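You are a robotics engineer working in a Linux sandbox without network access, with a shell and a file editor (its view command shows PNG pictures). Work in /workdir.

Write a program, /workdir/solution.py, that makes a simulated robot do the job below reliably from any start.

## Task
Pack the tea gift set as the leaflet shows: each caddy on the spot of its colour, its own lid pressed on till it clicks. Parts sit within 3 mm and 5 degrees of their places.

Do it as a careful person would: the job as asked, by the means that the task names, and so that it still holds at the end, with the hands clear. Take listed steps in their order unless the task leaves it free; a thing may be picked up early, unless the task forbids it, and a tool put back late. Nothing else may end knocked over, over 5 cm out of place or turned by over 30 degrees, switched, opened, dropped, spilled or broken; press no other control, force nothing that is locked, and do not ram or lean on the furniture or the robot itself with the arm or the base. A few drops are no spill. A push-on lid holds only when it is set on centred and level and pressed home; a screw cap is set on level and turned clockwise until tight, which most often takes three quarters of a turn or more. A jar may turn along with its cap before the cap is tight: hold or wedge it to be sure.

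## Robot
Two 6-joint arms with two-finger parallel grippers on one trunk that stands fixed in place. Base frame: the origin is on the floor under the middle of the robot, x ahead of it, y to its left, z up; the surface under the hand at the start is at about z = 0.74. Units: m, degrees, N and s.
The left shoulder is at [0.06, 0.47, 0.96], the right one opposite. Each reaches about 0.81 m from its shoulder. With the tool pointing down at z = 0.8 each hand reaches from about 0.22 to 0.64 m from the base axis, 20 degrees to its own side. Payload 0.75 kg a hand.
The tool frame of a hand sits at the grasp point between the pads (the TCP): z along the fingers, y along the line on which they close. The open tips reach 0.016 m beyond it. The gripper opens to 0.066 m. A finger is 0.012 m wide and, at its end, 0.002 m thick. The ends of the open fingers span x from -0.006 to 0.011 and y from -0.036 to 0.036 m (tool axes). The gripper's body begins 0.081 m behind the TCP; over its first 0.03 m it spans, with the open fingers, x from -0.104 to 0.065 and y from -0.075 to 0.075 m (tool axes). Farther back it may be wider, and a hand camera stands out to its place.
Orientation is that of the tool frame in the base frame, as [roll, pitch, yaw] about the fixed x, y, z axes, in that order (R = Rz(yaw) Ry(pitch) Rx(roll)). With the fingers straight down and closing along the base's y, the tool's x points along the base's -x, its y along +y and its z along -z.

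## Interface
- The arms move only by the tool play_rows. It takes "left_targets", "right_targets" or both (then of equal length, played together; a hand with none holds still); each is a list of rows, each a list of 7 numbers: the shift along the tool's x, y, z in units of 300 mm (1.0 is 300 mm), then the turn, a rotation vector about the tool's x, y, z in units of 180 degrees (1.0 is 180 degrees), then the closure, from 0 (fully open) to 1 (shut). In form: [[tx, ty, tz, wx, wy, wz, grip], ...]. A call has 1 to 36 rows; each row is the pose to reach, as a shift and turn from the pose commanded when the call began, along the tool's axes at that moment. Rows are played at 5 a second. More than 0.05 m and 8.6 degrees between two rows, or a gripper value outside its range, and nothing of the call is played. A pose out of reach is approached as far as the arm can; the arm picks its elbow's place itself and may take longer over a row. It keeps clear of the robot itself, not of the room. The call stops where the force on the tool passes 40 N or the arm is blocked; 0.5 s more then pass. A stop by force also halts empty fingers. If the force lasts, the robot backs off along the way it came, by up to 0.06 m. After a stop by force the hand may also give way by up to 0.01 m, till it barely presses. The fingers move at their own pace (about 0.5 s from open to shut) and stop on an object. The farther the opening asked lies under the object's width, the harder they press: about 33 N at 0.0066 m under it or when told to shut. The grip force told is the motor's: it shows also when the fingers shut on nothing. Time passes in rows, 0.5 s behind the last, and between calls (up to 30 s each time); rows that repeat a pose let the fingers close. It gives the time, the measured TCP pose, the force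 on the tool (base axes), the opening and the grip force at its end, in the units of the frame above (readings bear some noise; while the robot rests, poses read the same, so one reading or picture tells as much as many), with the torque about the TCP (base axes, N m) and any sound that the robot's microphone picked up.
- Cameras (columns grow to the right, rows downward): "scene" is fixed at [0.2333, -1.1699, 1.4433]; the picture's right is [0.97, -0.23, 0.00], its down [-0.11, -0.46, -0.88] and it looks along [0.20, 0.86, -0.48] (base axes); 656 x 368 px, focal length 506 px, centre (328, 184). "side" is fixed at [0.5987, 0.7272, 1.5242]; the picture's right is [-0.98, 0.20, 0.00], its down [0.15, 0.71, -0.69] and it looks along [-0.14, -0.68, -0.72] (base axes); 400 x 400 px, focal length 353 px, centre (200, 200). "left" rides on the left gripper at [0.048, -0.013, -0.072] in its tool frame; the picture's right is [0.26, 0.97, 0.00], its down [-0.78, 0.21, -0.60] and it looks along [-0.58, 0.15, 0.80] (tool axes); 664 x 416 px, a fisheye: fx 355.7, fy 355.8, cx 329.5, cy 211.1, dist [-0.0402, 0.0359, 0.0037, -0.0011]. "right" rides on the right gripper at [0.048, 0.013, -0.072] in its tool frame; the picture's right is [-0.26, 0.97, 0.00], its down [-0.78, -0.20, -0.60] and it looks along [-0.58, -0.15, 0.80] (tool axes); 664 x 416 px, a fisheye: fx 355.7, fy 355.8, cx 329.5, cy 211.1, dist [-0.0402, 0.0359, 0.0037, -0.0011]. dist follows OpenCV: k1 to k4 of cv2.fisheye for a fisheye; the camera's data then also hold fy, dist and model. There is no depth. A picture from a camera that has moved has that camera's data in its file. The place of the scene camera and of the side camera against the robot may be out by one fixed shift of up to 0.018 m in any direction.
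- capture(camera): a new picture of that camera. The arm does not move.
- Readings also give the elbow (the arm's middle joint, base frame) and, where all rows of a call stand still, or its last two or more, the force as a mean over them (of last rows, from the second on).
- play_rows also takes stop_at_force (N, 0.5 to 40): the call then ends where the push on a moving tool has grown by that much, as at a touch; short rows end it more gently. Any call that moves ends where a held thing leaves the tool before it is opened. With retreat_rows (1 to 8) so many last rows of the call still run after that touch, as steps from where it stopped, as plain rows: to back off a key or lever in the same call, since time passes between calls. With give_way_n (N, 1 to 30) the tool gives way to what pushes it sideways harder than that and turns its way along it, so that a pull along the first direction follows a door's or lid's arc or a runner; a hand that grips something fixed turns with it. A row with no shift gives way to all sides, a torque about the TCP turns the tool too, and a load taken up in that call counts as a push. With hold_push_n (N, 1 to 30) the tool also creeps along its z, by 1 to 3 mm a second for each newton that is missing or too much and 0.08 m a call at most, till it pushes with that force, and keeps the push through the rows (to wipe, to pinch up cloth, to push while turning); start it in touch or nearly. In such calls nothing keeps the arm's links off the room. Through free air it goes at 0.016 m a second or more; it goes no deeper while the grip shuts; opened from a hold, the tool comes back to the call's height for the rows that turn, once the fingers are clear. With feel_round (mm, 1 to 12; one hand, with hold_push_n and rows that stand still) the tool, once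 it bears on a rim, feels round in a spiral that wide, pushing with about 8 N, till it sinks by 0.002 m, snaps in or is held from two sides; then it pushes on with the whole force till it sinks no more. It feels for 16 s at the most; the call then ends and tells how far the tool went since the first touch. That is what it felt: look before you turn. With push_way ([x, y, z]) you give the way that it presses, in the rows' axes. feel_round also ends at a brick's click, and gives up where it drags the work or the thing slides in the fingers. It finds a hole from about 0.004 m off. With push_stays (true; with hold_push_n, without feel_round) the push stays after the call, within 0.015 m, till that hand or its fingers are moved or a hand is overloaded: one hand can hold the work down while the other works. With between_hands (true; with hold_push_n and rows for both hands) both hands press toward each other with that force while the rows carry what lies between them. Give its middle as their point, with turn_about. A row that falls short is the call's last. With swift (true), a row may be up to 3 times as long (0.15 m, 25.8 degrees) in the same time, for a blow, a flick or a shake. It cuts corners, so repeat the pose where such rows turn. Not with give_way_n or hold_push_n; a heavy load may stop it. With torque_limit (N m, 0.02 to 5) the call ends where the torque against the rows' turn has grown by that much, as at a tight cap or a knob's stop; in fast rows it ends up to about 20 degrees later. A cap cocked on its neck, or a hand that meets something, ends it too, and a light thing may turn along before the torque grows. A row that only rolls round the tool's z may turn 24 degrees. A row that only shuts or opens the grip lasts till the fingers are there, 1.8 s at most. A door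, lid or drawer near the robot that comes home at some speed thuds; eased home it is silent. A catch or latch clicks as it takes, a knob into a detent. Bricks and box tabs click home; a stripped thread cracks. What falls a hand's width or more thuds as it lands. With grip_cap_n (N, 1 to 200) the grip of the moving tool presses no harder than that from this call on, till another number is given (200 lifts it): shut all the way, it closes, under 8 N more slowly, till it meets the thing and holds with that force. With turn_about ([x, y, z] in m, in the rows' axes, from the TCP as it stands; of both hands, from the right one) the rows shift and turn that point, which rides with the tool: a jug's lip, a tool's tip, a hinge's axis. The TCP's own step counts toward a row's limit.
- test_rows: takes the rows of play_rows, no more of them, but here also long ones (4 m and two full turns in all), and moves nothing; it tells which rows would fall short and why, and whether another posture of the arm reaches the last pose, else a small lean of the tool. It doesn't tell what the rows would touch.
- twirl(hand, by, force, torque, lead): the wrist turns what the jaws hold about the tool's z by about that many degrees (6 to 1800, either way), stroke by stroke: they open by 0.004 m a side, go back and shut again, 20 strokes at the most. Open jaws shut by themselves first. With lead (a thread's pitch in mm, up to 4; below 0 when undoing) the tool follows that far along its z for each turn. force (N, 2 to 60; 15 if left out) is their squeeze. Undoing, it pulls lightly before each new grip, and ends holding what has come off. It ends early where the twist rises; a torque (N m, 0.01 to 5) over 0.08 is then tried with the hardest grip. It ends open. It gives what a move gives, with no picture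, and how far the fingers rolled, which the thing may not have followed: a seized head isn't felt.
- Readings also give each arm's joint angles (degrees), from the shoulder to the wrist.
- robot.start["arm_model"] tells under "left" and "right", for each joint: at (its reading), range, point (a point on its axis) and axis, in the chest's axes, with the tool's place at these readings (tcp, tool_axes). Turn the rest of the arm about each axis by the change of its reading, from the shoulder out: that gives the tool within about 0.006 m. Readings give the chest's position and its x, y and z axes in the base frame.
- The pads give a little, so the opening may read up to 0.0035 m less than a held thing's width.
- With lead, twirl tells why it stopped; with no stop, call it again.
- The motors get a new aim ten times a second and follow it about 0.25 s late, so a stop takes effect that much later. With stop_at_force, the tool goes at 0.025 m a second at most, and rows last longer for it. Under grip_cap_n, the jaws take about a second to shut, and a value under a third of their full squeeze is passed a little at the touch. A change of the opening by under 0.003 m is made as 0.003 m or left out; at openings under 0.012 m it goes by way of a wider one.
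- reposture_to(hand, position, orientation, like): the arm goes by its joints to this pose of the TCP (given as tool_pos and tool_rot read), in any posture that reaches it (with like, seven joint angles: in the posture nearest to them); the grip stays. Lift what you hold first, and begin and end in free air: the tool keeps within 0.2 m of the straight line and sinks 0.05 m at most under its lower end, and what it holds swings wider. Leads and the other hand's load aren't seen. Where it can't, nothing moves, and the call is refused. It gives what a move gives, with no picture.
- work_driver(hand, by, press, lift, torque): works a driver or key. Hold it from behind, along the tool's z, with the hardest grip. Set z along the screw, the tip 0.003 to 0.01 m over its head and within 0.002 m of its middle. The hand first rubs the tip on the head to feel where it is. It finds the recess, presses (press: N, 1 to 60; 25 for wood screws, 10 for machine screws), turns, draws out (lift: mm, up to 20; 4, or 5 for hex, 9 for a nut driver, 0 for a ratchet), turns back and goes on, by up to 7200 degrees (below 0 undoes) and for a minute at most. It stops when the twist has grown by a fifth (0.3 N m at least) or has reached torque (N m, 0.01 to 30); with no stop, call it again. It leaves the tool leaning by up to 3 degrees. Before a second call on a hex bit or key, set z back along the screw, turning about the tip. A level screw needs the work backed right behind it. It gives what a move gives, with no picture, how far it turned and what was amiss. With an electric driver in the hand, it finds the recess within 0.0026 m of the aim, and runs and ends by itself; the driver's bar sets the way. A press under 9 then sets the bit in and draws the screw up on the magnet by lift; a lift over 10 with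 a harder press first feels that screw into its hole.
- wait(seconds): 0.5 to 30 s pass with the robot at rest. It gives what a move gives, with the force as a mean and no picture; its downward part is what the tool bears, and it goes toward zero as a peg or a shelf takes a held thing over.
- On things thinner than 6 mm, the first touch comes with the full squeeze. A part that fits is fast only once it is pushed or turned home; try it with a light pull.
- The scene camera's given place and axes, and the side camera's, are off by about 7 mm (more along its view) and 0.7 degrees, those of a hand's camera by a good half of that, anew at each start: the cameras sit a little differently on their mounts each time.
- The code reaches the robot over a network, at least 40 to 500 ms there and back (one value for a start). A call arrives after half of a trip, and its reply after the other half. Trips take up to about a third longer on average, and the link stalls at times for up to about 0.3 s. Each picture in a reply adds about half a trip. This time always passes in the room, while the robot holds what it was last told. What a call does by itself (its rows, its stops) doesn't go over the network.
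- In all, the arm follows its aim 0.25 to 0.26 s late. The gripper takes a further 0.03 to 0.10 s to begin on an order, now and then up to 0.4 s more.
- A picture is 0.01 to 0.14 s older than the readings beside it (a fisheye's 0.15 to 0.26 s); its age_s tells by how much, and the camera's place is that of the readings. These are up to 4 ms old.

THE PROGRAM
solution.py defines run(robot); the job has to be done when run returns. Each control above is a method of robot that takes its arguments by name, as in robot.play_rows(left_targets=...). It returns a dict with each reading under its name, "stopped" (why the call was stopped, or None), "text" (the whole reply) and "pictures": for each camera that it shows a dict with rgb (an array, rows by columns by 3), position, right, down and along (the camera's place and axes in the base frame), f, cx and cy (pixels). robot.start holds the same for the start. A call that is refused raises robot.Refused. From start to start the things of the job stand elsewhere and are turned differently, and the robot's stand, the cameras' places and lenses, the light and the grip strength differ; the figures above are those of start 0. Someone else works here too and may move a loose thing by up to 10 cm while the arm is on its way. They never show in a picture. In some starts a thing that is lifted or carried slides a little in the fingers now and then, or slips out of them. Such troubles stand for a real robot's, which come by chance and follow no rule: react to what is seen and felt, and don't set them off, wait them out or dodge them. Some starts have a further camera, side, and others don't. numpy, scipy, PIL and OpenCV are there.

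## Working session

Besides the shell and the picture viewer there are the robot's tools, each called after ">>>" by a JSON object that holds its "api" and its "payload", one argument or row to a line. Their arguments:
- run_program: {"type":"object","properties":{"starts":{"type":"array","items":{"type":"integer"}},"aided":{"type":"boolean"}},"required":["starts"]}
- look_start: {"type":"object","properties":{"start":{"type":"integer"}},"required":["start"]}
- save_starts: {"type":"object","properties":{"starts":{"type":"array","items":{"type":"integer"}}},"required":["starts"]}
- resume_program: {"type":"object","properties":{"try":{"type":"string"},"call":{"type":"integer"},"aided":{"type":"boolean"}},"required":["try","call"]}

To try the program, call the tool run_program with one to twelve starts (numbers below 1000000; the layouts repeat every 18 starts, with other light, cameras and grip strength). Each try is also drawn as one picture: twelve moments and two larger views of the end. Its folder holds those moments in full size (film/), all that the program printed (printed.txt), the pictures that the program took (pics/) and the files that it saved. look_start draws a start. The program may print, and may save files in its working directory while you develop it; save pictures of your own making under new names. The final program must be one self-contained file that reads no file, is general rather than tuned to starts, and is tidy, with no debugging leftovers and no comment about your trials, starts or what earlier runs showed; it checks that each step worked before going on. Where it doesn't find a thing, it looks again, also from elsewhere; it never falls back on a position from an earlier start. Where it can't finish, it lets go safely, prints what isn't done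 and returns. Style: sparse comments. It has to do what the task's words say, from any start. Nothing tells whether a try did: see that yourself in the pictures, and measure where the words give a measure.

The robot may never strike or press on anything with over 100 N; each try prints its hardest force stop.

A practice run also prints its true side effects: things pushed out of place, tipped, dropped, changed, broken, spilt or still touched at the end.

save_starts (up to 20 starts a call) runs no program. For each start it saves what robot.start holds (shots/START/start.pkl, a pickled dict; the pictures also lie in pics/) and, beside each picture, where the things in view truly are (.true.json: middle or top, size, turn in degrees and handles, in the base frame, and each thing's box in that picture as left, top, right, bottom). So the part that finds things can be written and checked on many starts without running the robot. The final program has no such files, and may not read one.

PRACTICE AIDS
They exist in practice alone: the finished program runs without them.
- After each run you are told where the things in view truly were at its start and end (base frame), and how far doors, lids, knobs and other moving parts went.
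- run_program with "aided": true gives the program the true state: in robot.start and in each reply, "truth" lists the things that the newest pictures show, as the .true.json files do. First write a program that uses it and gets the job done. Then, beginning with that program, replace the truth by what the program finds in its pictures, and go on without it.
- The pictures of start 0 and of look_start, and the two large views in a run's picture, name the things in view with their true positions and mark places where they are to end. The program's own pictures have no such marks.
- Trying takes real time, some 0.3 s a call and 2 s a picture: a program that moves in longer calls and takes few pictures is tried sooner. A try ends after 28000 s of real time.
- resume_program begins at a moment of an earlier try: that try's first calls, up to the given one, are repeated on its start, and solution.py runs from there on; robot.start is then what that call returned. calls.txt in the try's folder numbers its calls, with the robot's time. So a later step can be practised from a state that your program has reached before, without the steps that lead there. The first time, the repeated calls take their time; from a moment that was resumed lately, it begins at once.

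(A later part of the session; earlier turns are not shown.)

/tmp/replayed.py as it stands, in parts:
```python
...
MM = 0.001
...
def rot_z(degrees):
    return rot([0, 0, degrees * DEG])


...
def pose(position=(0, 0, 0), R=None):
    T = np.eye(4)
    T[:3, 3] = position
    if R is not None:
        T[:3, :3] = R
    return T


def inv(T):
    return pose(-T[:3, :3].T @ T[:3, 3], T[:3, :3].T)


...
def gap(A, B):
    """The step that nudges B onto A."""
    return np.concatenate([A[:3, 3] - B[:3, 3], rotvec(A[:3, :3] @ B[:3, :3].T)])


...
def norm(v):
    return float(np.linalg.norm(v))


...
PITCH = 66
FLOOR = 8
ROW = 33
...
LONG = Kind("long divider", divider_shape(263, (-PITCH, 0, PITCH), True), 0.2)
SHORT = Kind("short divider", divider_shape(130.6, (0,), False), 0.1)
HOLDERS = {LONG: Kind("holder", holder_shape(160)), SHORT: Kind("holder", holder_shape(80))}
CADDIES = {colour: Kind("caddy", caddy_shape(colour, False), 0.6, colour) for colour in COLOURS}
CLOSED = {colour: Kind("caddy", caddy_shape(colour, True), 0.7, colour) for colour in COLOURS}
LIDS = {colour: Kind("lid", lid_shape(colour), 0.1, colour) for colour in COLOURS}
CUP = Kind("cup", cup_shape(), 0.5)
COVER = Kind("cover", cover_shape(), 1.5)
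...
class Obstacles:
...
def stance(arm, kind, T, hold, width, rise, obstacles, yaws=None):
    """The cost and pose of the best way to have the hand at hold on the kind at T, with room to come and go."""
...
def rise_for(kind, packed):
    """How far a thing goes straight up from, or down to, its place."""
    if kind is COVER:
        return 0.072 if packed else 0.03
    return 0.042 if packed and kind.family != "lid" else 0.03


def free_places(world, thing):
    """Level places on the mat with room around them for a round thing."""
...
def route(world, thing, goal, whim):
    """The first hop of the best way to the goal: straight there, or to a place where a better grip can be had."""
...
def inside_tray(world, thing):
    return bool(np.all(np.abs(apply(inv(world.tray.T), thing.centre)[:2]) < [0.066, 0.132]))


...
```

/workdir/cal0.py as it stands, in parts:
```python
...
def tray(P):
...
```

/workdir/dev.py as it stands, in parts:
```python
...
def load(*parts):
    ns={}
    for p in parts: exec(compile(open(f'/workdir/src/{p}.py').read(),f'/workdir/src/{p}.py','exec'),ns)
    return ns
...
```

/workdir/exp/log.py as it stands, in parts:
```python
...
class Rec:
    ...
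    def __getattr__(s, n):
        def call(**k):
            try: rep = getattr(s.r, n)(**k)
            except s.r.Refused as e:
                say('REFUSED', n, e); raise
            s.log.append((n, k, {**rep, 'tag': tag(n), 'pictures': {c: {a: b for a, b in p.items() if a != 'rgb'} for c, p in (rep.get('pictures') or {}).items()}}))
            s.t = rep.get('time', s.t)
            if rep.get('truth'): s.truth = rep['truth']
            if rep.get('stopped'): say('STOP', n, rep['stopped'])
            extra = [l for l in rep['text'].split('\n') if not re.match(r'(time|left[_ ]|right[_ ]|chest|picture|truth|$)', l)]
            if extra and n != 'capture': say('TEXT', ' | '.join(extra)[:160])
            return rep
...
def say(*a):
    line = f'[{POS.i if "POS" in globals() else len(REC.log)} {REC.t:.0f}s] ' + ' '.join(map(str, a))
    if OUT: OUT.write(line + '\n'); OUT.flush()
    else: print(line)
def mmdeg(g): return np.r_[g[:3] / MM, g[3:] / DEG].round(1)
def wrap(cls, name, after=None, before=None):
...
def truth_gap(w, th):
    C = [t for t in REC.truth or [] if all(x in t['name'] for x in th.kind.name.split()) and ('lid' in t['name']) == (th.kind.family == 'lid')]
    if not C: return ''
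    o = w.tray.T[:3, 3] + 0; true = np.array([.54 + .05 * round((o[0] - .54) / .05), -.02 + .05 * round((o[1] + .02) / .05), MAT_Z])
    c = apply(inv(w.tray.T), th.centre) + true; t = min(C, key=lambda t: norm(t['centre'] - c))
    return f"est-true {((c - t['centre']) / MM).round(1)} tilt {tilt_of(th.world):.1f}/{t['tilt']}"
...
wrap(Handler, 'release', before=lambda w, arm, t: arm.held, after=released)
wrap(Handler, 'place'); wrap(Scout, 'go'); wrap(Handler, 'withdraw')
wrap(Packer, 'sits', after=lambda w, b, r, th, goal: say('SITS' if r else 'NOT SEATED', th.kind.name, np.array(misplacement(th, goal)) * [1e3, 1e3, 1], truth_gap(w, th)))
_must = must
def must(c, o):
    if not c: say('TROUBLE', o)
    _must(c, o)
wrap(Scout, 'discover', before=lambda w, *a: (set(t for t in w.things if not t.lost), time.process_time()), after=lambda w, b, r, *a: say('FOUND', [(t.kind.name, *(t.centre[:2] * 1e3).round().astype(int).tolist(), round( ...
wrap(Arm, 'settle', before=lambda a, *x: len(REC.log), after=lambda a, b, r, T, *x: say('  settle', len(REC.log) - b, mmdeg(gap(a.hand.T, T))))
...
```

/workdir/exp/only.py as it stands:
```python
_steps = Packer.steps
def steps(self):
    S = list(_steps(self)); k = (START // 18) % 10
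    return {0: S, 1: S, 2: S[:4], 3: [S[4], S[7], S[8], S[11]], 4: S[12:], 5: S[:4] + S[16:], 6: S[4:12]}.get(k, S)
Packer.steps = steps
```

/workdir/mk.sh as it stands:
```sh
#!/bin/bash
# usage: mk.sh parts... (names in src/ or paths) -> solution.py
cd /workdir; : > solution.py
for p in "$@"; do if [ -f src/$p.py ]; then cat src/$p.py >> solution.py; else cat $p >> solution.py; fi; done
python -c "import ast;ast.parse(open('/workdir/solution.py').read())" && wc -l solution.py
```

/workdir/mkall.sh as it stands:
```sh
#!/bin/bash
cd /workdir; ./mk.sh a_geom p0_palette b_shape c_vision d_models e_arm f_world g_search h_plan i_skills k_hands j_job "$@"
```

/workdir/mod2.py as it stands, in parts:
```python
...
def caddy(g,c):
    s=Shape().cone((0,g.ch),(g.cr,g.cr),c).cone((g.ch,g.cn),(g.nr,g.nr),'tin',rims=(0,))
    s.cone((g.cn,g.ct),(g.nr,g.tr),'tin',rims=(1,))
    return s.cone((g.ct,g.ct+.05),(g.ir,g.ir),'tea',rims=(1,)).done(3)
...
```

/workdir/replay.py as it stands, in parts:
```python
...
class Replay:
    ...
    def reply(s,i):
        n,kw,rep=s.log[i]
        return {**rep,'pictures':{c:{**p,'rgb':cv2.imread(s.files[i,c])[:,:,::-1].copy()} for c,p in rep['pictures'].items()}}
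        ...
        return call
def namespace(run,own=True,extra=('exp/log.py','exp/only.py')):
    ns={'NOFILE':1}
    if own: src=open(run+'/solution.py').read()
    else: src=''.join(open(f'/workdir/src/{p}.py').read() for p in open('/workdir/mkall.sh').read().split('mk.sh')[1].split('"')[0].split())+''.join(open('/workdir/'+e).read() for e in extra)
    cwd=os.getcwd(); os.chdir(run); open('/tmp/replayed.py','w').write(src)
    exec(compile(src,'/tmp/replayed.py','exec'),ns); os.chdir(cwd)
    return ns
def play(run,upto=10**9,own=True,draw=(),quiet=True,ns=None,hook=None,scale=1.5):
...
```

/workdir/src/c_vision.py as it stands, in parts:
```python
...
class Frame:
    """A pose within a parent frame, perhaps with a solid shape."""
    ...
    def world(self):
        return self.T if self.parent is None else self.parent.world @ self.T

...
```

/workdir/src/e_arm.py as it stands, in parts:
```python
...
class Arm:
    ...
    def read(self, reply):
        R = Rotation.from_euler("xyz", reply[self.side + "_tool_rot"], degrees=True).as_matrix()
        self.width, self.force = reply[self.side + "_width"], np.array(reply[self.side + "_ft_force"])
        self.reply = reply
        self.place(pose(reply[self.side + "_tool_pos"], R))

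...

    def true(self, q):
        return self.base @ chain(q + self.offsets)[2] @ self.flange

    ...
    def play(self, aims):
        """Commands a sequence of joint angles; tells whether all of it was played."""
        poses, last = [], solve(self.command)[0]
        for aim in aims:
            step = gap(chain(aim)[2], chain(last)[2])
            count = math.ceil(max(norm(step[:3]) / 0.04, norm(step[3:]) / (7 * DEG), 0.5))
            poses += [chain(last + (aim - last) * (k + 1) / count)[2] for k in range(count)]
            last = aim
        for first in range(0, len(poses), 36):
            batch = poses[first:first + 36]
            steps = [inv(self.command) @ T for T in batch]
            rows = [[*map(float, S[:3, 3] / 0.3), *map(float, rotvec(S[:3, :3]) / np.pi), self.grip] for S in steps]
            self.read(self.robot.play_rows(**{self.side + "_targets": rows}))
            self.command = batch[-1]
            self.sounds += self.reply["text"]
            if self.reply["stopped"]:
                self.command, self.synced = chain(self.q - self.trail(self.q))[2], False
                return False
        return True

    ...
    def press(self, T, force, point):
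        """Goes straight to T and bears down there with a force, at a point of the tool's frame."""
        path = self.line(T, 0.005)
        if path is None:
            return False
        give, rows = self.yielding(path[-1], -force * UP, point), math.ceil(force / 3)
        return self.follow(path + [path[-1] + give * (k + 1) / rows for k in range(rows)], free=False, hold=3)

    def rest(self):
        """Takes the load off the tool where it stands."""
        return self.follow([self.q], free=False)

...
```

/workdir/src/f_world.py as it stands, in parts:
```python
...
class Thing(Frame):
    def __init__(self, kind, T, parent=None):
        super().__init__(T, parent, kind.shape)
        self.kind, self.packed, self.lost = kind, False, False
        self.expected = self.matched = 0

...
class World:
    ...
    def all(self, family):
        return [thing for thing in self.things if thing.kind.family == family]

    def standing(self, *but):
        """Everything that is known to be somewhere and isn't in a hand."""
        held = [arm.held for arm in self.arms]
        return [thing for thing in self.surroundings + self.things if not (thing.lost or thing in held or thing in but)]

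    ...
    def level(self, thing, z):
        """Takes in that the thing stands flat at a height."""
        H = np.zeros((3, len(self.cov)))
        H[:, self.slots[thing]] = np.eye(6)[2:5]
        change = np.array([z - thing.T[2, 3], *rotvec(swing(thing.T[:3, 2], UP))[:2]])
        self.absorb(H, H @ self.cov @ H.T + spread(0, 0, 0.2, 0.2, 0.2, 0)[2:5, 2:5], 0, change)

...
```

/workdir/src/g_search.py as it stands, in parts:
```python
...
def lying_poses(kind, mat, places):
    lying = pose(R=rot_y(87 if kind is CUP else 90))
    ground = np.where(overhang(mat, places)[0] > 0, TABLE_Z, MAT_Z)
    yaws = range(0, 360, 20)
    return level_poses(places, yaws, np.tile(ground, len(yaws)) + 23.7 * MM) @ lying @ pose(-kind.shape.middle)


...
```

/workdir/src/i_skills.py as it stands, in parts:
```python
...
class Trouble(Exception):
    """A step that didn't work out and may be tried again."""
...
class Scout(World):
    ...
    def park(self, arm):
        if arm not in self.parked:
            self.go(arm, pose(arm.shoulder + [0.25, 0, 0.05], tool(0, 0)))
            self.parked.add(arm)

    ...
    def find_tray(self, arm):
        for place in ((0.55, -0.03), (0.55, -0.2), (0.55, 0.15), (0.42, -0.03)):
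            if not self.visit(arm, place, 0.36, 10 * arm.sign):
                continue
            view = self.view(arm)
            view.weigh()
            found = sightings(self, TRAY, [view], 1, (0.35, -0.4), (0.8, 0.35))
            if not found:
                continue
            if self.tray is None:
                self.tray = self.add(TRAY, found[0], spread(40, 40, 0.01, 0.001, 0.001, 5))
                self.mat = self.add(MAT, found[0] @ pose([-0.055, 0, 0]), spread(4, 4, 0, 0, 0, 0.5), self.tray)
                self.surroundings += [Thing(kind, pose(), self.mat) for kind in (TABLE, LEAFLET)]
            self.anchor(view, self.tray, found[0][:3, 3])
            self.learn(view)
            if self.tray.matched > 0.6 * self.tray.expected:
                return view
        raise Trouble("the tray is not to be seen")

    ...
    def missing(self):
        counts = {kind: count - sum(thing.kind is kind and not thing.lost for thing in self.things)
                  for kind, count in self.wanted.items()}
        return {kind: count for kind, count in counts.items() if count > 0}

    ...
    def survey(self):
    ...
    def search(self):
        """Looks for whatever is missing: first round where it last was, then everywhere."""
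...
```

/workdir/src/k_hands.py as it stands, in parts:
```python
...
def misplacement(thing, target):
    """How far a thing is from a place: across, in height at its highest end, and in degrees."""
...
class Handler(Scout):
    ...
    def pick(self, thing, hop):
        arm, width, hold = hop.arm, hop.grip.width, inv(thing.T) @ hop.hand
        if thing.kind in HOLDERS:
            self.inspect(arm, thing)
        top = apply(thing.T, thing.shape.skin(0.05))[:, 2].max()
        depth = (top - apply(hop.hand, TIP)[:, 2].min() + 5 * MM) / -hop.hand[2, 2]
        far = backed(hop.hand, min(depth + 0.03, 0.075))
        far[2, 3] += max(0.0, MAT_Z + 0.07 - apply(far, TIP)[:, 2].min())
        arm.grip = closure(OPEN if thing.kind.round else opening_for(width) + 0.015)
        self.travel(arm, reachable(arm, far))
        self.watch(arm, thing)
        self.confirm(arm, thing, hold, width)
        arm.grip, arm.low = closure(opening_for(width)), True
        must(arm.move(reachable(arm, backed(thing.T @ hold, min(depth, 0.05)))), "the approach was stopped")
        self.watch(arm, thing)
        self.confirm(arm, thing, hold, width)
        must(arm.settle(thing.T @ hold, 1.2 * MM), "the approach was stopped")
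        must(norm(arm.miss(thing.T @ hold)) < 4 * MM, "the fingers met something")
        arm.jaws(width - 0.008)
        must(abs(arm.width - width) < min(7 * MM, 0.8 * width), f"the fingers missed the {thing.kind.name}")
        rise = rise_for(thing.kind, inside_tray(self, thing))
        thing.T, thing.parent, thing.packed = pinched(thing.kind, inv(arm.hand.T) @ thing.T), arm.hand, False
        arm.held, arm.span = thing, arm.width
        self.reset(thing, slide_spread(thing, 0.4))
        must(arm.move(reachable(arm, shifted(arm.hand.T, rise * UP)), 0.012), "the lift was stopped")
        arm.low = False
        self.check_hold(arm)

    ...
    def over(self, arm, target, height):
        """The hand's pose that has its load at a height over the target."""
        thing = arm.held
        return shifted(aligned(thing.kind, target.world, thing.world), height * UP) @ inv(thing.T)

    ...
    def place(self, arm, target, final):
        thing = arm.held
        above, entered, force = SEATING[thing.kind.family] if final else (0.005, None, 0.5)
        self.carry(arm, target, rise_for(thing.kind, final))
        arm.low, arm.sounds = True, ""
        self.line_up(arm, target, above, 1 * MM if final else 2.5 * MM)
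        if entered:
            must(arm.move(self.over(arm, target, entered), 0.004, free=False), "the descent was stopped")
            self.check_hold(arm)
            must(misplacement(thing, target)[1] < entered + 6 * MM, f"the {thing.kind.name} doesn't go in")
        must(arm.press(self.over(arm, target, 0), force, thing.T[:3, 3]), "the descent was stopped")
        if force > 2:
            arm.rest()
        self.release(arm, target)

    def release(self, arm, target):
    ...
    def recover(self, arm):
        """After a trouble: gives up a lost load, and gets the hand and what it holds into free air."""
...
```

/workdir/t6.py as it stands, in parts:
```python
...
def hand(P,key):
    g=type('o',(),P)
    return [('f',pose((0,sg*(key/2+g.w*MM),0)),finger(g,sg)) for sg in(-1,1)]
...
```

```bash
cd /workdir && mkdir -p bak && cp -r src bak/src_a; grep -n "PICK" runs/011_start54/dev.txt | head; sed -n '/PICK green lid/,$p' runs/011_start54/dev.txt | cut -c1-200 | head -40; cat runs/011_start54/printed.txt | head; ls runs/011_start54
```

```text
23:[42 84s] PICK green caddy left lean 20 x -0 cost 0.2 final at [518. 432. 778.] q [ -6.  25. 111.   5.  23.  -9.]
48:[61 145s] PICK black caddy left lean 28 x -2 cost 2.0 relay [ 338. -139.  749.] at [423. 382. 778.] q [ -28.   26.  113.   33.   52. -125.]
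70:[77 177s] PICK black caddy right lean 20 x -0 cost 0.2 final at [ 338. -137.  778.] q [ 50.  22. 116.  -5.  25.   8.]
93:[94 213s] PICK green lid left lean 20 x -0 cost 0.2 final at [597. 333. 756.] q [-10.  44.  82. -20.  38.  50.]
101:[103 236s] PICK green lid left lean 20 x -0 cost 0.2 final at [598. 333. 756.] q [-18.  44.  83.  16.  37. -43.]
126:[121 262s] PICK black lid right lean 28 x -2 cost 0.3 final at [375. 113. 756.] q [61. 60. 51. -1. 44. -0.]
[94 213s] PICK green lid left lean 20 x -0 cost 0.2 final at [597. 333. 756.] q [-10.  44.  82. -20.  38.  50.]
[95 219s] TEXT right joints allow a turn about the tool's z of: [170.0, -170.0]
[96 223s] TEXT left joints allow a turn about the tool's z of: [120.0, -220.0]
[97 223s] TROUBLE watch something isn't where it was
[98 227s] TEXT left joints allow a turn about the tool's z of: [130.0, -210.0]
[100 232s] TEXT left joints allow a turn about the tool's z of: [210.0, -140.0]
[102 236s] TEXT left joints allow a turn about the tool's z of: [170.0, -180.0]
[103 236s] FOUND [('cup', 640, 241, 0)] missing [] 1s
[103 236s] PICK green lid left lean 20 x -0 cost 0.2 final at [598. 333. 756.] q [-18.  44.  83.  16.  37. -43.]
[104 240s] TEXT left joints allow a turn about the tool's z of: [210.0, -130.0]
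[105 240s]  watch 58/59 moved [-0.  -0.4  0.   0.  -0.   0. ] est-true [-0.3 -0.3 -0. ] tilt 0.0/0
[106 242s] TEXT left joints allow a turn about the tool's z of: [220.0, -130.0]
[107 242s]  watch 60/61 moved [-0.3 -0.2 -0.  -0.   0.  -0. ] est-true [-0.6 -0.4 -0. ] tilt 0.0/0
[108 243s] TEXT left joints allow a turn about the tool's z of: [220.0, -130.0]
[108 243s]   settle 1 [ 0.8  0.6  0.1 -0.2 -0.4 -0.2]
[109 245s] TEXT left joints allow a turn about the tool's z of: [220.0, -130.0]
[109 245s]   jaws 40 -> 47.4 23.8 [ 1.9  0.   0.6  0.3 -0.   0.2]
[110 247s] TEXT left joints allow a turn about the tool's z of: [210.0, -130.0]
[111 247s]  hold 52/61 moved [-2.3 -0.1 -0.5  0.6 -0.2 -0.2] w 47.4 est-true [-1.3 -0.3  0.5] tilt 0.6/0
[112 251s] TEXT left joints allow a turn about the tool's z of: [180.0, -160.0]
[113 251s]  hold 54/62 moved [ 0.2 -0.1 -0.3  0.4  0.7 -0.1] w 47.4 est-true [-1.2  0.6 -0.5] tilt 0.4/0
[114 253s] TEXT left joints allow a turn about the tool's z of: [180.0, -160.0]
[115 254s] TEXT left joints allow a turn about the tool's z of: [180.0, -160.0]
[115 254s]   settle 2 [-0.2 -0.2 -0.2 -0.  -0.1  0. ]
[116 254s]  hold 46/56 moved [-0.2  0.   0.3  0.1 -0.8 -0. ] w 47.4 est-true [-0.6  0.4 -0.4] tilt 0.9/1
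[117 258s] TEXT left joints allow a turn about the tool's z of: [180.0, -160.0] | heard: snap
[117 258s]   press 15 [-1.7  0.8 -6.1  0.1  0.8  0.6] F [5.42, -4.0, 16.88] q [-38.  57.  46.   3.  58.  -9.]
[118 259s] TEXT left joints allow a turn about the tool's z of: [180.0, -160.0]
[118 259s]   rest [-0.8  0.5  0.8  0.3  0.3  0.1]
[119 260s] TEXT left joints allow a turn about the tool's z of: [180.0, -160.0]
[119 260s]   jaws 65 -> 65.4 0.0 [ 2.  -0.5 10.9  2.3 -0.7 -2.2]
[120 262s] TEXT left joints allow a turn about the tool's z of: [180.0, -160.0]
[121 262s]  released 34/42 off [-2.2  1.3 -0.3 -0.   0.1  0. ] est-true [-0.3  0.5 -0. ] tilt 0.4/0
[121 262s] PICK black lid right lean 28 x -2 cost 0.3 final at [375. 113. 756.] q [61. 60. 51. -1. 44. -0.]
[122 269s] TEXT left joints allow a turn about the tool's z of: [190.0, -150.0]
[123 276s] TEXT right joints allow a turn about the tool's z of: [170.0, -170.0]
[124 276s] TROUBLE watch something isn't where it was
[125 284s] TEXT right joints allow a turn about the tool's z of: [170.0, -170.0]
[125 284s] REFUSED play_rows row 1 steps farther than a row can; nothing moved
[125 284s] CRASH Traceback (most recent call last):
something isn't where it was
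something isn't where it was
CRASH
calls.pkl
calls.txt
dev.txt
film
film.png
pics
printed.txt
solution.py
```

```bash
cd /workdir && cat > src/j_job.py <<'E'


# ---------------------------------------------------------------- the job

class Place(Frame):
    """Where a thing of a kind belongs, and the thing that was packed there."""

    def __init__(self, kind, parent, x, y, z, yaw=0):
        super().__init__(pose(np.multiply([x, y, z], MM), rot_z(yaw)), parent)
        self.kind, self.thing, self.failures = kind, None, 0

    @property
    def filled(self):
        return self.thing is not None and self.thing.packed


class Packer(Handler):
    def __init__(self, robot):
        super().__init__(robot)
        self.steps = []

    def read_tray(self):
        """Lays out the leaflet's steps, each a list of places."""
        rows = [(1.5 - k) * PITCH for k in range(4)]
        caddies = [Place(CADDIES[colour], self.tray, ROW, y, FLOOR) for colour, y in zip(self.colours, rows)]
        self.steps = [[Place(LONG, self.tray, 0, 0, FLOOR, 90)],
                      [Place(SHORT, self.tray, 0, y, FLOOR) for y in (-PITCH, 0, PITCH)],
                      caddies,
                      [Place(LIDS[place.kind.colour], place, 0, 0, 47.5) for place in caddies],
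                      [Place(CUP, self.tray, -ROW, y, FLOOR) for y in rows[::-1]],
                      [Place(COVER, self.tray, 0, 0, FLOOR, 90)]]

    def unfilled(self):
        return [place for step in self.steps for place in step if not place.filled]

    def sits(self, thing, place):
        across, up, turn = misplacement(thing, place)
        if thing.share < 0.3 or abs(up) > 2.5 * MM or turn > 4:
            return False
        self.level(thing, place.world[2, 3])
        return misplacement(thing, place)[0] < 2.1 * MM

    def close(self, caddy, lid):
        """From now on the caddy and its lid are one thing."""
        self.things.remove(lid)
        self.wanted.update({lid.kind: 0, caddy.kind: 0, CLOSED[lid.kind.colour]: 1})
        caddy.kind = CLOSED[lid.kind.colour]
        caddy.shape = caddy.kind.shape

    def fetch(self, place):
        """Takes a thing one hop toward the place; gives the thing and whether that was the last hop."""
        kind = place.kind
        if any(thing.lost for thing in self.things) or kind in self.missing():
            self.search()
        loose = [thing for thing in self.things if thing.kind is kind and not (thing.packed or thing.lost)]
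        must(loose, f"the {kind.name} is not to be seen")
        target = Frame(pose(place.T[:3, 3]), place.parent.thing) if kind.family == "lid" else place
        for thing in sorted(loose, key=lambda thing: norm(thing.T[:3, 3] - target.world[:3, 3])):
            hop = route(self, thing, target.world, lambda: self.random.uniform(0, 0.2 * place.failures))
            if hop:
                self.pick(thing, hop)
                self.deliver(hop.arm, target if hop.final else Frame(hop.target), hop.final)
                return thing, hop.final
        raise Trouble(f"there is no way to pack the {kind.name}")

    def pack(self, place):
        for _ in range(4):
            thing, arrived = self.fetch(place)
            if arrived:
                break
        must(arrived, f"the {place.kind.name} doesn't get to its place")
        if place.kind.family == "lid":
            self.close(place.parent.thing, thing)
            place.parent.kind = place.parent.thing.kind
        else:
            must(self.sits(thing, place), f"the {place.kind.name} doesn't sit in its place")
        place.thing, thing.packed = thing, True

    def work(self):
        self.survey()
        self.read_tray()
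        while self.unfilled():
            step = next(step for step in self.steps if not all(place.filled for place in step))
            place = min((place for place in step if not place.filled), key=lambda place: place.failures)
            try:
                self.tidy()
                self.pack(place)
            except Trouble:
                place.failures += 1
                if place.failures > 7:
                    raise

    def finish(self):
        try:
            self.tidy()
            for arm in self.arms:
                self.park(arm)
        except Trouble as trouble:
            print("The hands may not be clear:", trouble)


def run(robot):
    packer = Packer(robot)
    try:
        packer.work()
    except Trouble as trouble:
        print(f"Stopped, as {trouble}. Not packed:", ", ".join(p.kind.name for p in packer.unfilled()) or "anything")
    packer.finish()
E
python - <<'E'
p='/workdir/src/k_hands.py'; s=open(p).read()
s=s.replace('''        rise = rise_for(thing.kind, inside_tray(self, thing))
''','''        rise, thing.origin = rise_for(thing.kind, inside_tray(self, thing)), thing.T
''')
s=s.replace('''        if force > 2:
            arm.rest()
        self.release(arm, target)
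''','''        if thing.kind.family == "lid" and final:
            if not arm.clicked():
                arm.press(self.over(arm, target, -2 * MM), 1.6 * force, thing.T[:3, 3])
            must(arm.clicked(), f"the {thing.kind.name} doesn't click")
        if force > 2:
            arm.rest()
        self.release(arm, target)

    def deliver(self, arm, target, final):
        """Sets the held thing down, trying again as long as it stays in the hand."""
        for _ in range(2):
            try:
                return self.place(arm, target, final)
            except Trouble:
                self.recover(arm)
                if not arm.held:
                    raise
        self.place(arm, target, final)

    def set_aside(self, arm):
        """Puts the held thing down where there is room, or else back where it was."""
        thing, obstacles = arm.held, Obstacles(self.standing())
        targets = [thing.origin]
        if thing.kind.round:
            places = free_places(self, thing)[0]
            places = places[np.argsort(np.abs(np.linalg.norm(places - arm.shoulder, axis=1) - 0.47))][:40]
            targets = [pose(place) for place in places] + list(lying_poses(thing.kind, self.mat, places[:6, :2])[::5])
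        for T in targets:
            if stance(arm, thing.kind, T, inv(thing.T), arm.width, rise_for(thing.kind, False), obstacles)[1] is not None:
                return self.deliver(arm, Frame(T), False)
        raise Trouble(f"the {thing.kind.name} can't be put down")
''')
s+='''
    def tidy(self):
        """Gets both hands empty and into free air."""
        for arm in self.arms:
            self.recover(arm)
            if arm.held:
                self.set_aside(arm)
'''
s=s.replace("SEATING[thing.kind.family] if final else (0.005, None, 0.5)","SEATING[thing.kind.family] if final else (0.016 if thing.kind in HOLDERS else 0.005, None, 0.5)")
open(p,'w').write(s)
p='/workdir/src/e_arm.py'; s=open(p).read()
s=s.replace('''    def true(self, q):''','''    def clicked(self):
        return "snap" in self.sounds or "click" in self.sounds

    def true(self, q):''')
s=s.replace('''self.sounds += self.reply["text"]''','''self.sounds += self.reply["text"].partition("heard")[2]''')
open(p,'w').write(s)
p='/workdir/src/f_world.py'; s=open(p).read()
s=s.replace("self.kind, self.packed, self.lost = kind, False, False","self.kind, self.origin, self.packed, self.lost = kind, T, False, False")
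open(p,'w').write(s)
p='/workdir/exp/log.py'; s=open(p).read()
s=s.replace("(time|left[_ ]|right[_ ]|chest|picture|truth|$)","(time|left[_ ]|right[_ ]|chest|picture|truth|(left|right) joints allow|$)")
s=s.replace("re.match(r'(time","re.match(r'\\s*(time")
s=s.replace("wrap(Handler, 'place'); wrap(Scout, 'go'); wrap(Handler, 'withdraw')\n","""wrap(Packer, 'read_tray', after=lambda w, b, r: say('MAT', mmdeg(gap(w.mat.T, w.tray.T @ pose([-.055, 0, 0]))), w.colours, 'worst', sorted([(truth_gap(w, t), t.kind.name) for t in w.things if t.kind in w.wanted and truth_gap(w, t)], key=lambda e: -max(abs(float(x)) for x in re.findall(r'-?[\\d.]+', e[0].split('[')[1].split(']')[0])))[:3]))
wrap(Packer, 'finish', before=lambda w: say('FINISH', 'unfilled', [p.kind.name for p in w.unfilled()], 'failures', sum(p.failures for s in w.steps for p in s)))
""")
s=s.replace("say('FOUND', [(t.kind.name,","say('FOUND', [(t.kind.name[:8],")
open(p,'w').write(s)
E
grep -n "TEXT" runs/013_start72/dev.txt | cut -c1-150 | head -3; python - <<'E'
import pickle
s,l=pickle.load(open('/workdir/runs/011_start54/calls.pkl','rb')); print(repr(l[116][2]['text'])); print(l[116][2].keys())
E
./mkall.sh exp/log.py
```

```text
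"time: 257.6\nleft_tool_pos: [0.5723, 0.0783, 0.8224]\nleft_tool_rot: [179.8, 20.2, 149.5]\nleft_ft_force: [4.9, -3.1, 18.4]\nleft_mean force: [5.42, -4.0, 16.88]\nleft_moment: [0.1, 0.1, 0.01]\nleft_width: 0.0474\nleft_finger_force: 23.7\nleft_joint angles: [38.3, 56.8, 0.0, 45.6, -3.4, 57.7, 9.1]\nleft_elbow: [0.2829, 0.2941, 1.0742]\nright_tool_pos: [0.2998, -0.4737, 1.0095]\nright_tool_rot: [-179.9, -2.9, -178.6]\nright_ft_force: [1.8, 0.1, 0.3]\nright_mean force: [0.54, -0.11, -0.33]\nright_moment: [-0.01, 0.0, 0.01]\nright_width: 0.0648\nright_finger_force: 0.1\nright_joint angles: [-0.7, -19.7, 0.0, 120.0, -0.2, 82.7, -2.0]\nright_elbow: [0.015, -0.469, 1.2621]\nleft joints allow a turn about the tool's z of: [180.0, -160.0]\nchest position: [-0.0005, -0.0002, 0.96]\nchest axes: [[1.0, 0.0, 0.0003], [0.0, 1.0, 0.0001], [-0.0003, -0.0001, 1.0]]\nheard: snap"
dict_keys(['stopped', 'text', 'time', 'left_tool_pos', 'left_tool_rot', 'left_ft_force', 'left_mean force', 'left_moment', 'left_width', 'left_finger_force', 'left_joint angles', 'left_elbow', 'right_tool_pos', 'right_tool_rot', 'right_ft_force', 'right_mean force', 'right_moment', 'right_width', 'right_finger_force', 'right_joint angles', 'right_elbow', "left joints allow a turn about the tool's z of", 'chest position', 'chest axes', 'heard', 'truth', 'pictures'])
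2007 solution.py
```

```bash
cd /workdir && sed -i 's/self.sounds += self.reply\["text"\].partition("heard")\[2\]/self.sounds += str(self.reply.get("heard", ""))/' src/e_arm.py && grep -n "heard" src/e_arm.py && ./mkall.sh exp/log.py
```

```text
139:            self.sounds += str(self.reply.get("heard", ""))
2007 solution.py
```

>>> {"api": "run_program", "payload": {
  "starts": [28,29,30,31,32,33],
  "aided": true
}}

```text
start 28: the program ran to its end; ended at 10 s after 5 calls; force stops 0; side effects: none; picture: runs/014_start28/film.png
truly, at the start (base frame, m): long divider middle [0.485, -0.22, 0.765], turned 0.0 degrees; short divider middle [0.33, -0.02, 0.765], turned -90.0 degrees; short divider middle [0.37, -0.02, 0.765], turned -90.0 degrees; short divider middle [0.41, -0.02, 0.765], turned -90.0 degrees; green tea caddy middle [0.651, 0.332, 0.778], turned -41.0 degrees; tea cup middle [0.662, 0.236, 0.773], turned 81.0 degrees; blue tea caddy middle [0.355, 0.122, 0.778], turned -80.0 degrees; tea cup middle [0.637, 0.424, 0.773], turned -153.0 degrees; orange tea caddy middle [0.518, 0.192, 0.778], turned 57.0 degrees; tea cup middle [0.408, 0.219, 0.773], turned 35.0 degrees; black tea caddy middle [0.307, 0.289, 0.778], turned -119.0 degrees; tea cup middle [0.326, 0.207, 0.773], turned 85.0 degrees; case cover middle [0.479, -0.442, 0.803], turned -136.0 degrees; green caddy lid middle [0.553, 0.365, 0.756], turned -45.0 degrees; blue caddy lid middle [0.445, 0.437, 0.754], turned 30.0 degrees; orange caddy lid middle [0.406, 0.328, 0.756], turned -13.0 degrees
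truly, at the end (base frame, m): long divider middle [0.485, -0.22, 0.765], turned 0.0 degrees; short divider middle [0.33, -0.02, 0.765], turned -90.0 degrees; short divider middle [0.37, -0.02, 0.765], turned -90.0 degrees; short divider middle [0.41, -0.02, 0.765], turned -90.0 degrees; green tea caddy middle [0.651, 0.332, 0.778], turned -41.0 degrees; tea cup middle [0.662, 0.236, 0.773], turned 81.0 degrees; blue tea caddy middle [0.355, 0.122, 0.778], turned -80.0 degrees; tea cup middle [0.637, 0.424, 0.773], turned -153.0 degrees; orange tea caddy middle [0.518, 0.192, 0.778], turned 57.0 degrees; tea cup middle [0.408, 0.219, 0.773], turned 35.0 degrees; black tea caddy middle [0.307, 0.289, 0.778], turned -119.0 degrees; tea cup middle [0.326, 0.207, 0.773], turned 85.0 degrees; case cover middle [0.479, -0.442, 0.803], turned -136.0 degrees; green caddy lid middle [0.553, 0.365, 0.756], turned -45.0 degrees; blue caddy lid middle [0.445, 0.437, 0.754], turned 30.0 degrees; orange caddy lid middle [0.406, 0.328, 0.756], turned -13.0 degrees
CRASH

start 29: the program ran to its end; ended at 11 s after 5 calls; force stops 0; side effects: none; picture: runs/014_start29/film.png
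truly, at the start (base frame, m): long divider middle [0.485, -0.32, 0.765], turned 0.0 degrees; short divider middle [0.33, -0.12, 0.765], turned -90.0 degrees; short divider middle [0.37, -0.12, 0.765], turned -90.0 degrees; short divider middle [0.41, -0.12, 0.765], turned -90.0 degrees; green tea caddy middle [0.413, 0.025, 0.778], turned -19.0 degrees; tea cup middle [0.633, 0.08, 0.773], turned -106.0 degrees; blue tea caddy middle [0.496, 0.185, 0.778], turned 118.0 degrees; tea cup middle [0.546, 0.069, 0.773], turned -176.0 degrees; orange tea caddy middle [0.613, 0.166, 0.778], turned 3.0 degrees; tea cup middle [0.604, 0.259, 0.773], turned -74.0 degrees; black tea caddy middle [0.398, 0.344, 0.775], turned -133.0 degrees; tea cup middle [0.336, 0.029, 0.773], turned 78.0 degrees; case cover middle [0.513, -0.507, 0.803], turned 141.0 degrees; green caddy lid middle [0.505, 0.342, 0.753], turned 136.0 degrees; blue caddy lid middle [0.525, 0.265, 0.756], turned 90.0 degrees; orange caddy lid middle [0.377, 0.163, 0.756], turned 6.0 degrees
truly, at the end (base frame, m): long divider middle [0.485, -0.32, 0.765], turned 0.0 degrees; short divider middle [0.33, -0.12, 0.765], turned -90.0 degrees; short divider middle [0.37, -0.12, 0.765], turned -90.0 degrees; short divider middle [0.41, -0.12, 0.765], turned -90.0 degrees; green tea caddy middle [0.413, 0.025, 0.778], turned -19.0 degrees; tea cup middle [0.633, 0.08, 0.773], turned -106.0 degrees; blue tea caddy middle [0.496, 0.185, 0.778], turned 118.0 degrees; tea cup middle [0.546, 0.069, 0.773], turned -176.0 degrees; orange tea caddy middle [0.613, 0.166, 0.778], turned 3.0 degrees; tea cup middle [0.604, 0.259, 0.773], turned -74.0 degrees; black tea caddy middle [0.398, 0.344, 0.775], turned -133.0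 degrees; tea cup middle [0.336, 0.029, 0.773], turned 78.0 degrees; case cover middle [0.513, -0.507, 0.803], turned 141.0 degrees; green caddy lid middle [0.505, 0.342, 0.753], turned 136.0 degrees; blue caddy lid middle [0.525, 0.265, 0.756], turned 90.0 degrees; orange caddy lid middle [0.377, 0.163, 0.756], turned 6.0 degrees
CRASH

start 30: the program ran to its end; ended at 11 s after 5 calls; force stops 0; side effects: none; picture: runs/014_start30/film.png
truly, at the start (base frame, m): long divider middle [0.485, -0.22, 0.765], turned 0.0 degrees; short divider middle [0.33, -0.02, 0.765], turned -90.0 degrees; short divider middle [0.37, -0.02, 0.765], turned -90.0 degrees; short divider middle [0.41, -0.02, 0.765], turned -90.0 degrees; green tea caddy middle [0.656, 0.356, 0.778], turned 60.0 degrees; tea cup middle [0.61, 0.45, 0.765], turned -96.0 degrees; blue tea caddy middle [0.553, 0.289, 0.778], turned 54.0 degrees; tea cup middle [0.527, 0.185, 0.773], turned -102.0 degrees; orange tea caddy middle [0.452, 0.265, 0.778], turned -33.0 degrees; tea cup middle [0.414, 0.173, 0.773], turned -118.0 degrees; black tea caddy middle [0.326, 0.263, 0.778], turned 17.0 degrees; tea cup middle [0.325, 0.18, 0.773], turned 154.0 degrees; case cover middle [0.536, -0.415, 0.803], turned -42.0 degrees; green caddy lid middle [0.506, 0.442, 0.753], turned 28.0 degrees; blue caddy lid middle [0.525, 0.365, 0.756], turned 90.0 degrees; orange caddy lid middle [0.421, 0.388, 0.756], turned -86.0 degrees
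truly, at the end (base frame, m): long divider middle [0.485, -0.22, 0.765], turned 0.0 degrees; short divider middle [0.33, -0.02, 0.765], turned -90.0 degrees; short divider middle [0.37, -0.02, 0.765], turned -90.0 degrees; short divider middle [0.41, -0.02, 0.765], turned -90.0 degrees; green tea caddy middle [0.656, 0.356, 0.778], turned 60.0 degrees; tea cup middle [0.61, 0.45, 0.765], turned -96.0 degrees; blue tea caddy middle [0.553, 0.289, 0.778], turned 54.0 degrees; tea cup middle [0.527, 0.185, 0.773], turned -102.0 degrees; orange tea caddy middle [0.452, 0.265, 0.778], turned -33.0 degrees; tea cup middle [0.414, 0.173, 0.773], turned -118.0 degrees; black tea caddy middle [0.326, 0.263, 0.778], turned 17.0 degrees; tea cup middle [0.325, 0.18, 0.773], turned 154.0 degrees; case cover middle [0.536, -0.415, 0.803], turned -42.0 degrees; green caddy lid middle [0.506, 0.442, 0.753], turned 28.0 degrees; blue caddy lid middle [0.525, 0.365, 0.756], turned 90.0 degrees; orange caddy lid middle [0.421, 0.388, 0.756], turned -86.0 degrees
CRASH

start 31: the program ran to its end; ended at 10 s after 5 calls; force stops 0; side effects: none; picture: runs/014_start31/film.png
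truly, at the start (base frame, m): long divider middle [0.485, -0.22, 0.765], turned 0.0 degrees; short divider middle [0.33, -0.02, 0.765], turned -90.0 degrees; short divider middle [0.37, -0.02, 0.765], turned -90.0 degrees; short divider middle [0.41, -0.02, 0.765], turned -90.0 degrees; green tea caddy middle [0.56, 0.265, 0.778], turned 151.0 degrees; tea cup middle [0.658, 0.287, 0.773], turned 82.0 degrees; blue tea caddy middle [0.324, 0.376, 0.778], turned -159.0 degrees; tea cup middle [0.489, 0.19, 0.773], turned -92.0 degrees; orange tea caddy middle [0.413, 0.428, 0.778], turned 84.0 degrees; tea cup middle [0.41, 0.117, 0.773], turned -18.0 degrees; black tea caddy middle [0.336, 0.275, 0.778], turned -15.0 degrees; tea cup middle [0.346, 0.199, 0.773], turned -29.0 degrees; case cover middle [0.466, -0.427, 0.803], turned -59.0 degrees; green caddy lid middle [0.641, 0.181, 0.756], turned 68.0 degrees; blue caddy lid middle [0.53, 0.41, 0.756], turned -104.0 degrees; orange caddy lid middle [0.62, 0.449, 0.752], turned -151.0 degrees
truly, at the end (base frame, m): long divider middle [0.485, -0.22, 0.765], turned 0.0 degrees; short divider middle [0.33, -0.02, 0.765], turned -90.0 degrees; short divider middle [0.37, -0.02, 0.765], turned -90.0 degrees; short divider middle [0.41, -0.02, 0.765], turned -90.0 degrees; green tea caddy middle [0.56, 0.265, 0.778], turned 151.0 degrees; tea cup middle [0.658, 0.287, 0.773], turned 82.0 degrees; blue tea caddy middle [0.324, 0.376, 0.778], turned -159.0 degrees; tea cup middle [0.489, 0.19, 0.773], turned -92.0 degrees; orange tea caddy middle [0.413, 0.428, 0.778], turned 84.0 degrees; tea cup middle [0.41, 0.117, 0.773], turned -18.0 degrees; black tea caddy middle [0.336, 0.275, 0.778], turned -15.0 degrees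; tea cup middle [0.346, 0.199, 0.773], turned -29.0 degrees; case cover middle [0.466, -0.427, 0.803], turned -59.0 degrees; green caddy lid middle [0.641, 0.181, 0.756], turned 68.0 degrees; blue caddy lid middle [0.53, 0.41, 0.756], turned -104.0 degrees; orange caddy lid middle [0.62, 0.449, 0.752], turned -151.0 degrees
CRASH

start 32: the program ran to its end; ended at 10 s after 5 calls; force stops 0; side effects: none; picture: runs/014_start32/film.png
truly, at the start (base frame, m): long divider middle [0.485, -0.22, 0.765], turned 0.0 degrees; short divider middle [0.33, -0.02, 0.765], turned -90.0 degrees; short divider middle [0.37, -0.02, 0.765], turned -90.0 degrees; short divider middle [0.41, -0.02, 0.765], turned -90.0 degrees; green tea caddy middle [0.641, 0.274, 0.778], turned -20.0 degrees; tea cup middle [0.53, 0.45, 0.764], turned 21.0 degrees; blue tea caddy middle [0.452, 0.21, 0.778], turned 71.0 degrees; tea cup middle [0.551, 0.18, 0.773], turned 14.0 degrees; orange tea caddy middle [0.417, 0.451, 0.774], turned 65.0 degrees; tea cup middle [0.362, 0.308, 0.773], turned 159.0 degrees; black tea caddy middle [0.368, 0.16, 0.778], turned 21.0 degrees; tea cup middle [0.454, 0.297, 0.773], turned 86.0 degrees; case cover middle [0.541, -0.379, 0.803], turned -165.0 degrees; green caddy lid middle [0.657, 0.418, 0.754], turned -88.0 degrees; blue caddy lid middle [0.538, 0.25, 0.756], turned 1.0 degrees; orange caddy lid middle [0.445, 0.365, 0.756], turned 90.0 degrees
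truly, at the end (base frame, m): long divider middle [0.485, -0.22, 0.765], turned 0.0 degrees; short divider middle [0.33, -0.02, 0.765], turned -90.0 degrees; short divider middle [0.37, -0.02, 0.765], turned -90.0 degrees; short divider middle [0.41, -0.02, 0.765], turned -90.0 degrees; green tea caddy middle [0.641, 0.274, 0.778], turned -20.0 degrees; tea cup middle [0.53, 0.45, 0.764], turned 21.0 degrees; blue tea caddy middle [0.452, 0.21, 0.778], turned 71.0 degrees; tea cup middle [0.551, 0.18, 0.773], turned 14.0 degrees; orange tea caddy middle [0.417, 0.451, 0.774], turned 65.0 degrees; tea cup middle [0.362, 0.308, 0.773], turned 159.0 degrees; black tea caddy middle [0.368, 0.16, 0.778], turned 21.0 degrees; tea cup middle [0.454, 0.297, 0.773], turned 86.0 degrees; case cover middle [0.541, -0.379, 0.803], turned -165.0 degrees; green caddy lid middle [0.657, 0.418, 0.754], turned -88.0 degrees; blue caddy lid middle [0.538, 0.25, 0.756], turned 1.0 degrees; orange caddy lid middle [0.445, 0.365, 0.756], turned 90.0 degrees
CRASH

start 33: the program ran to its end; ended at 10 s after 5 calls; force stops 0; side effects: none; picture: runs/014_start33/film.png
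truly, at the start (base frame, m): long divider middle [0.485, -0.22, 0.765], turned 0.0 degrees; short divider middle [0.33, -0.02, 0.765], turned -90.0 degrees; short divider middle [0.37, -0.02, 0.765], turned -90.0 degrees; short divider middle [0.41, -0.02, 0.765], turned -90.0 degrees; green tea caddy middle [0.626, 0.309, 0.778], turned 163.0 degrees; tea cup middle [0.605, 0.195, 0.773], turned -90.0 degrees; blue tea caddy middle [0.45, 0.285, 0.778], turned -174.0 degrees; tea cup middle [0.6, 0.474, 0.764], turned -10.0 degrees; orange tea caddy middle [0.309, 0.127, 0.778], turned 97.0 degrees; tea cup middle [0.445, 0.195, 0.773], turned -90.0 degrees; black tea caddy middle [0.351, 0.301, 0.778], turned -6.0 degrees; tea cup middle [0.365, 0.195, 0.773], turned -90.0 degrees; case cover middle [0.584, -0.363, 0.803], turned 176.0 degrees; green caddy lid middle [0.624, 0.392, 0.756], turned -88.0 degrees; blue caddy lid middle [0.525, 0.365, 0.756], turned 90.0 degrees; orange caddy lid middle [0.524, 0.219, 0.756], turned -157.0 degrees
truly, at the end (base frame, m): long divider middle [0.485, -0.22, 0.765], turned 0.0 degrees; short divider middle [0.33, -0.02, 0.765], turned -90.0 degrees; short divider middle [0.37, -0.02, 0.765], turned -90.0 degrees; short divider middle [0.41, -0.02, 0.765], turned -90.0 degrees; green tea caddy middle [0.626, 0.309, 0.778], turned 163.0 degrees; tea cup middle [0.605, 0.195, 0.773], turned -90.0 degrees; blue tea caddy middle [0.45, 0.285, 0.778], turned -174.0 degrees; tea cup middle [0.6, 0.474, 0.764], turned -10.0 degrees; orange tea caddy middle [0.309, 0.127, 0.778], turned 97.0 degrees; tea cup middle [0.445, 0.195, 0.773], turned -90.0 degrees; black tea caddy middle [0.351, 0.301, 0.778], turned -6.0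 degrees; tea cup middle [0.365, 0.195, 0.773], turned -90.0 degrees; case cover middle [0.584, -0.363, 0.803], turned 176.0 degrees; green caddy lid middle [0.624, 0.392, 0.756], turned -88.0 degrees; blue caddy lid middle [0.525, 0.365, 0.756], turned 90.0 degrees; orange caddy lid middle [0.524, 0.219, 0.756], turned -157.0 degrees
CRASH
```

```bash
cd /workdir && cat runs/014_start28/dev.txt | cut -c1-900
```

```text
(no output)
```

```bash
cd /workdir && sed -i 's/spread(4, 4, 0, 0, 0, 0.5), self.tray)/spread(4, 4, 0.01, 0.001, 0.001, 0.5), self.tray)/' src/i_skills.py && ./mkall.sh exp/log.py && sed -i "s#extra=('exp/log.py','exp/only.py')#extra=('exp/log.py',)#" replay.py && export OMP_NUM_THREADS=1 && python - <<'E' 2>&1 | cut -c1-600
import sys; sys.path.insert(0,'/workdir')
from replay import *
play('runs/014_start28',own=False,quiet=False)
play('runs/013_start108',own=False,quiet=False,upto=60)
E
```

```text
2007 solution.py
[26 59s] CRASH Traceback (most recent call last): / File "/tmp/replayed.py", line 2003, in run / File "/tmp/replayed.py", line 1926, in run / File "/tmp/replayed.py", line 1901, in work / File "/tmp/replayed.py", line 1579, in survey / File "/tmp/replayed.py", line 1532, in sweep / File "/tmp/replayed.py", line 1037, in look / File "/tmp/replayed.py", line 939, in view / KeyError: 'left'
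CRASH
```

>>> {"api": "run_program", "payload": {
  "starts": [28,33],
  "aided": true
}}

```text
start 28: the program ran to its end; ended at 1279 s after 617 calls; force stops 0; side effects: none; picture: runs/015_start28/film.png
truly, at the start (base frame, m): long divider middle [0.485, -0.22, 0.765], turned 0.0 degrees; short divider middle [0.33, -0.02, 0.765], turned -90.0 degrees; short divider middle [0.37, -0.02, 0.765], turned -90.0 degrees; short divider middle [0.41, -0.02, 0.765], turned -90.0 degrees; green tea caddy middle [0.651, 0.332, 0.778], turned -41.0 degrees; tea cup middle [0.662, 0.236, 0.773], turned 81.0 degrees; blue tea caddy middle [0.355, 0.122, 0.778], turned -80.0 degrees; tea cup middle [0.637, 0.424, 0.773], turned -153.0 degrees; orange tea caddy middle [0.518, 0.192, 0.778], turned 57.0 degrees; tea cup middle [0.408, 0.219, 0.773], turned 35.0 degrees; black tea caddy middle [0.307, 0.289, 0.778], turned -119.0 degrees; tea cup middle [0.326, 0.207, 0.773], turned 85.0 degrees; case cover middle [0.479, -0.442, 0.803], turned -136.0 degrees; green caddy lid middle [0.553, 0.365, 0.756], turned -45.0 degrees; blue caddy lid middle [0.445, 0.437, 0.754], turned 30.0 degrees; orange caddy lid middle [0.406, 0.328, 0.756], turned -13.0 degrees
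truly, at the end (base frame, m): long divider middle [0.54, -0.02, 0.773], turned 90.0 degrees; short divider middle [0.539, 0.046, 0.773], turned 0.0 degrees; short divider middle [0.54, -0.02, 0.773], turned -180.0 degrees; short divider middle [0.541, -0.085, 0.773], turned -180.0 degrees; green tea caddy middle [0.567, 0.082, 0.786], turned -68.0 degrees; tea cup middle [0.662, 0.236, 0.773], turned 81.0 degrees; blue tea caddy middle [0.573, 0.012, 0.786], turned -91.0 degrees; tea cup middle [0.637, 0.424, 0.773], turned -153.0 degrees; orange tea caddy middle [0.574, -0.051, 0.786], turned 28.0 degrees; tea cup middle [0.408, 0.219, 0.773], turned 35.0 degrees; black tea caddy middle [0.573, -0.119, 0.786], turned -160.0 degrees; tea cup middle [0.326, 0.207, 0.773], turned 85.0 degrees; case cover middle [0.479, -0.442, 0.803], turned -136.0 degrees; green caddy lid middle [0.553, 0.365, 0.756], turned -45.0 degrees; blue caddy lid middle [0.445, 0.437, 0.754], turned 31.0 degrees; orange caddy lid middle [0.406, 0.328, 0.756], turned -13.0 degrees
Stopped, as something has moved. Not packed: green caddy, green lid, blue lid, orange lid, black lid, cup, cup, cup, cup, cover

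start 33: the program ran to its end; ended at 350 s after 156 calls; force stops 0; side effects: tea long is still touched; picture: runs/015_start33/film.png
truly, at the start (base frame, m): long divider middle [0.485, -0.22, 0.765], turned 0.0 degrees; short divider middle [0.33, -0.02, 0.765], turned -90.0 degrees; short divider middle [0.37, -0.02, 0.765], turned -90.0 degrees; short divider middle [0.41, -0.02, 0.765], turned -90.0 degrees; green tea caddy middle [0.626, 0.309, 0.778], turned 163.0 degrees; tea cup middle [0.605, 0.195, 0.773], turned -90.0 degrees; blue tea caddy middle [0.45, 0.285, 0.778], turned -174.0 degrees; tea cup middle [0.6, 0.474, 0.764], turned -10.0 degrees; orange tea caddy middle [0.309, 0.127, 0.778], turned 97.0 degrees; tea cup middle [0.445, 0.195, 0.773], turned -90.0 degrees; black tea caddy middle [0.351, 0.301, 0.778], turned -6.0 degrees; tea cup middle [0.365, 0.195, 0.773], turned -90.0 degrees; case cover middle [0.584, -0.363, 0.803], turned 176.0 degrees; green caddy lid middle [0.624, 0.392, 0.756], turned -88.0 degrees; blue caddy lid middle [0.525, 0.365, 0.756], turned 90.0 degrees; orange caddy lid middle [0.524, 0.219, 0.756], turned -157.0 degrees
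truly, at the end (base frame, m): long divider middle [0.541, -0.017, 0.826], turned 90.0 degrees; short divider middle [0.33, -0.02, 0.765], turned -90.0 degrees; short divider middle [0.37, -0.02, 0.765], turned -90.0 degrees; short divider middle [0.41, -0.02, 0.765], turned -90.0 degrees; green tea caddy middle [0.626, 0.309, 0.778], turned 163.0 degrees; tea cup middle [0.605, 0.195, 0.773], turned -90.0 degrees; blue tea caddy middle [0.45, 0.285, 0.778], turned -173.0 degrees; tea cup middle [0.6, 0.474, 0.764], turned -10.0 degrees; orange tea caddy middle [0.309, 0.127, 0.778], turned 97.0 degrees; tea cup middle [0.445, 0.195, 0.773], turned -90.0 degrees; black tea caddy middle [0.351, 0.301, 0.778], turned -6.0 degrees; tea cup middle [0.365, 0.195, 0.773], turned -90.0 degrees; case cover middle [0.584, -0.363, 0.803], turned 176.0 degrees; green caddy lid middle [0.624, 0.392, 0.756], turned -88.0 degrees; blue caddy lid middle [0.525, 0.365, 0.756], turned 90.0 degrees; orange caddy lid middle [0.524, 0.219, 0.756], turned -157.0 degrees
Stopped, as the long divider can't be put down. Not packed: long divider, short divider, short divider, short divider, green caddy, blue caddy, orange caddy, black caddy, green lid, blue lid, orange lid, black lid, cup, cup, cup, cup, cover
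The hands may not be clear: the long divider can't be put down
```

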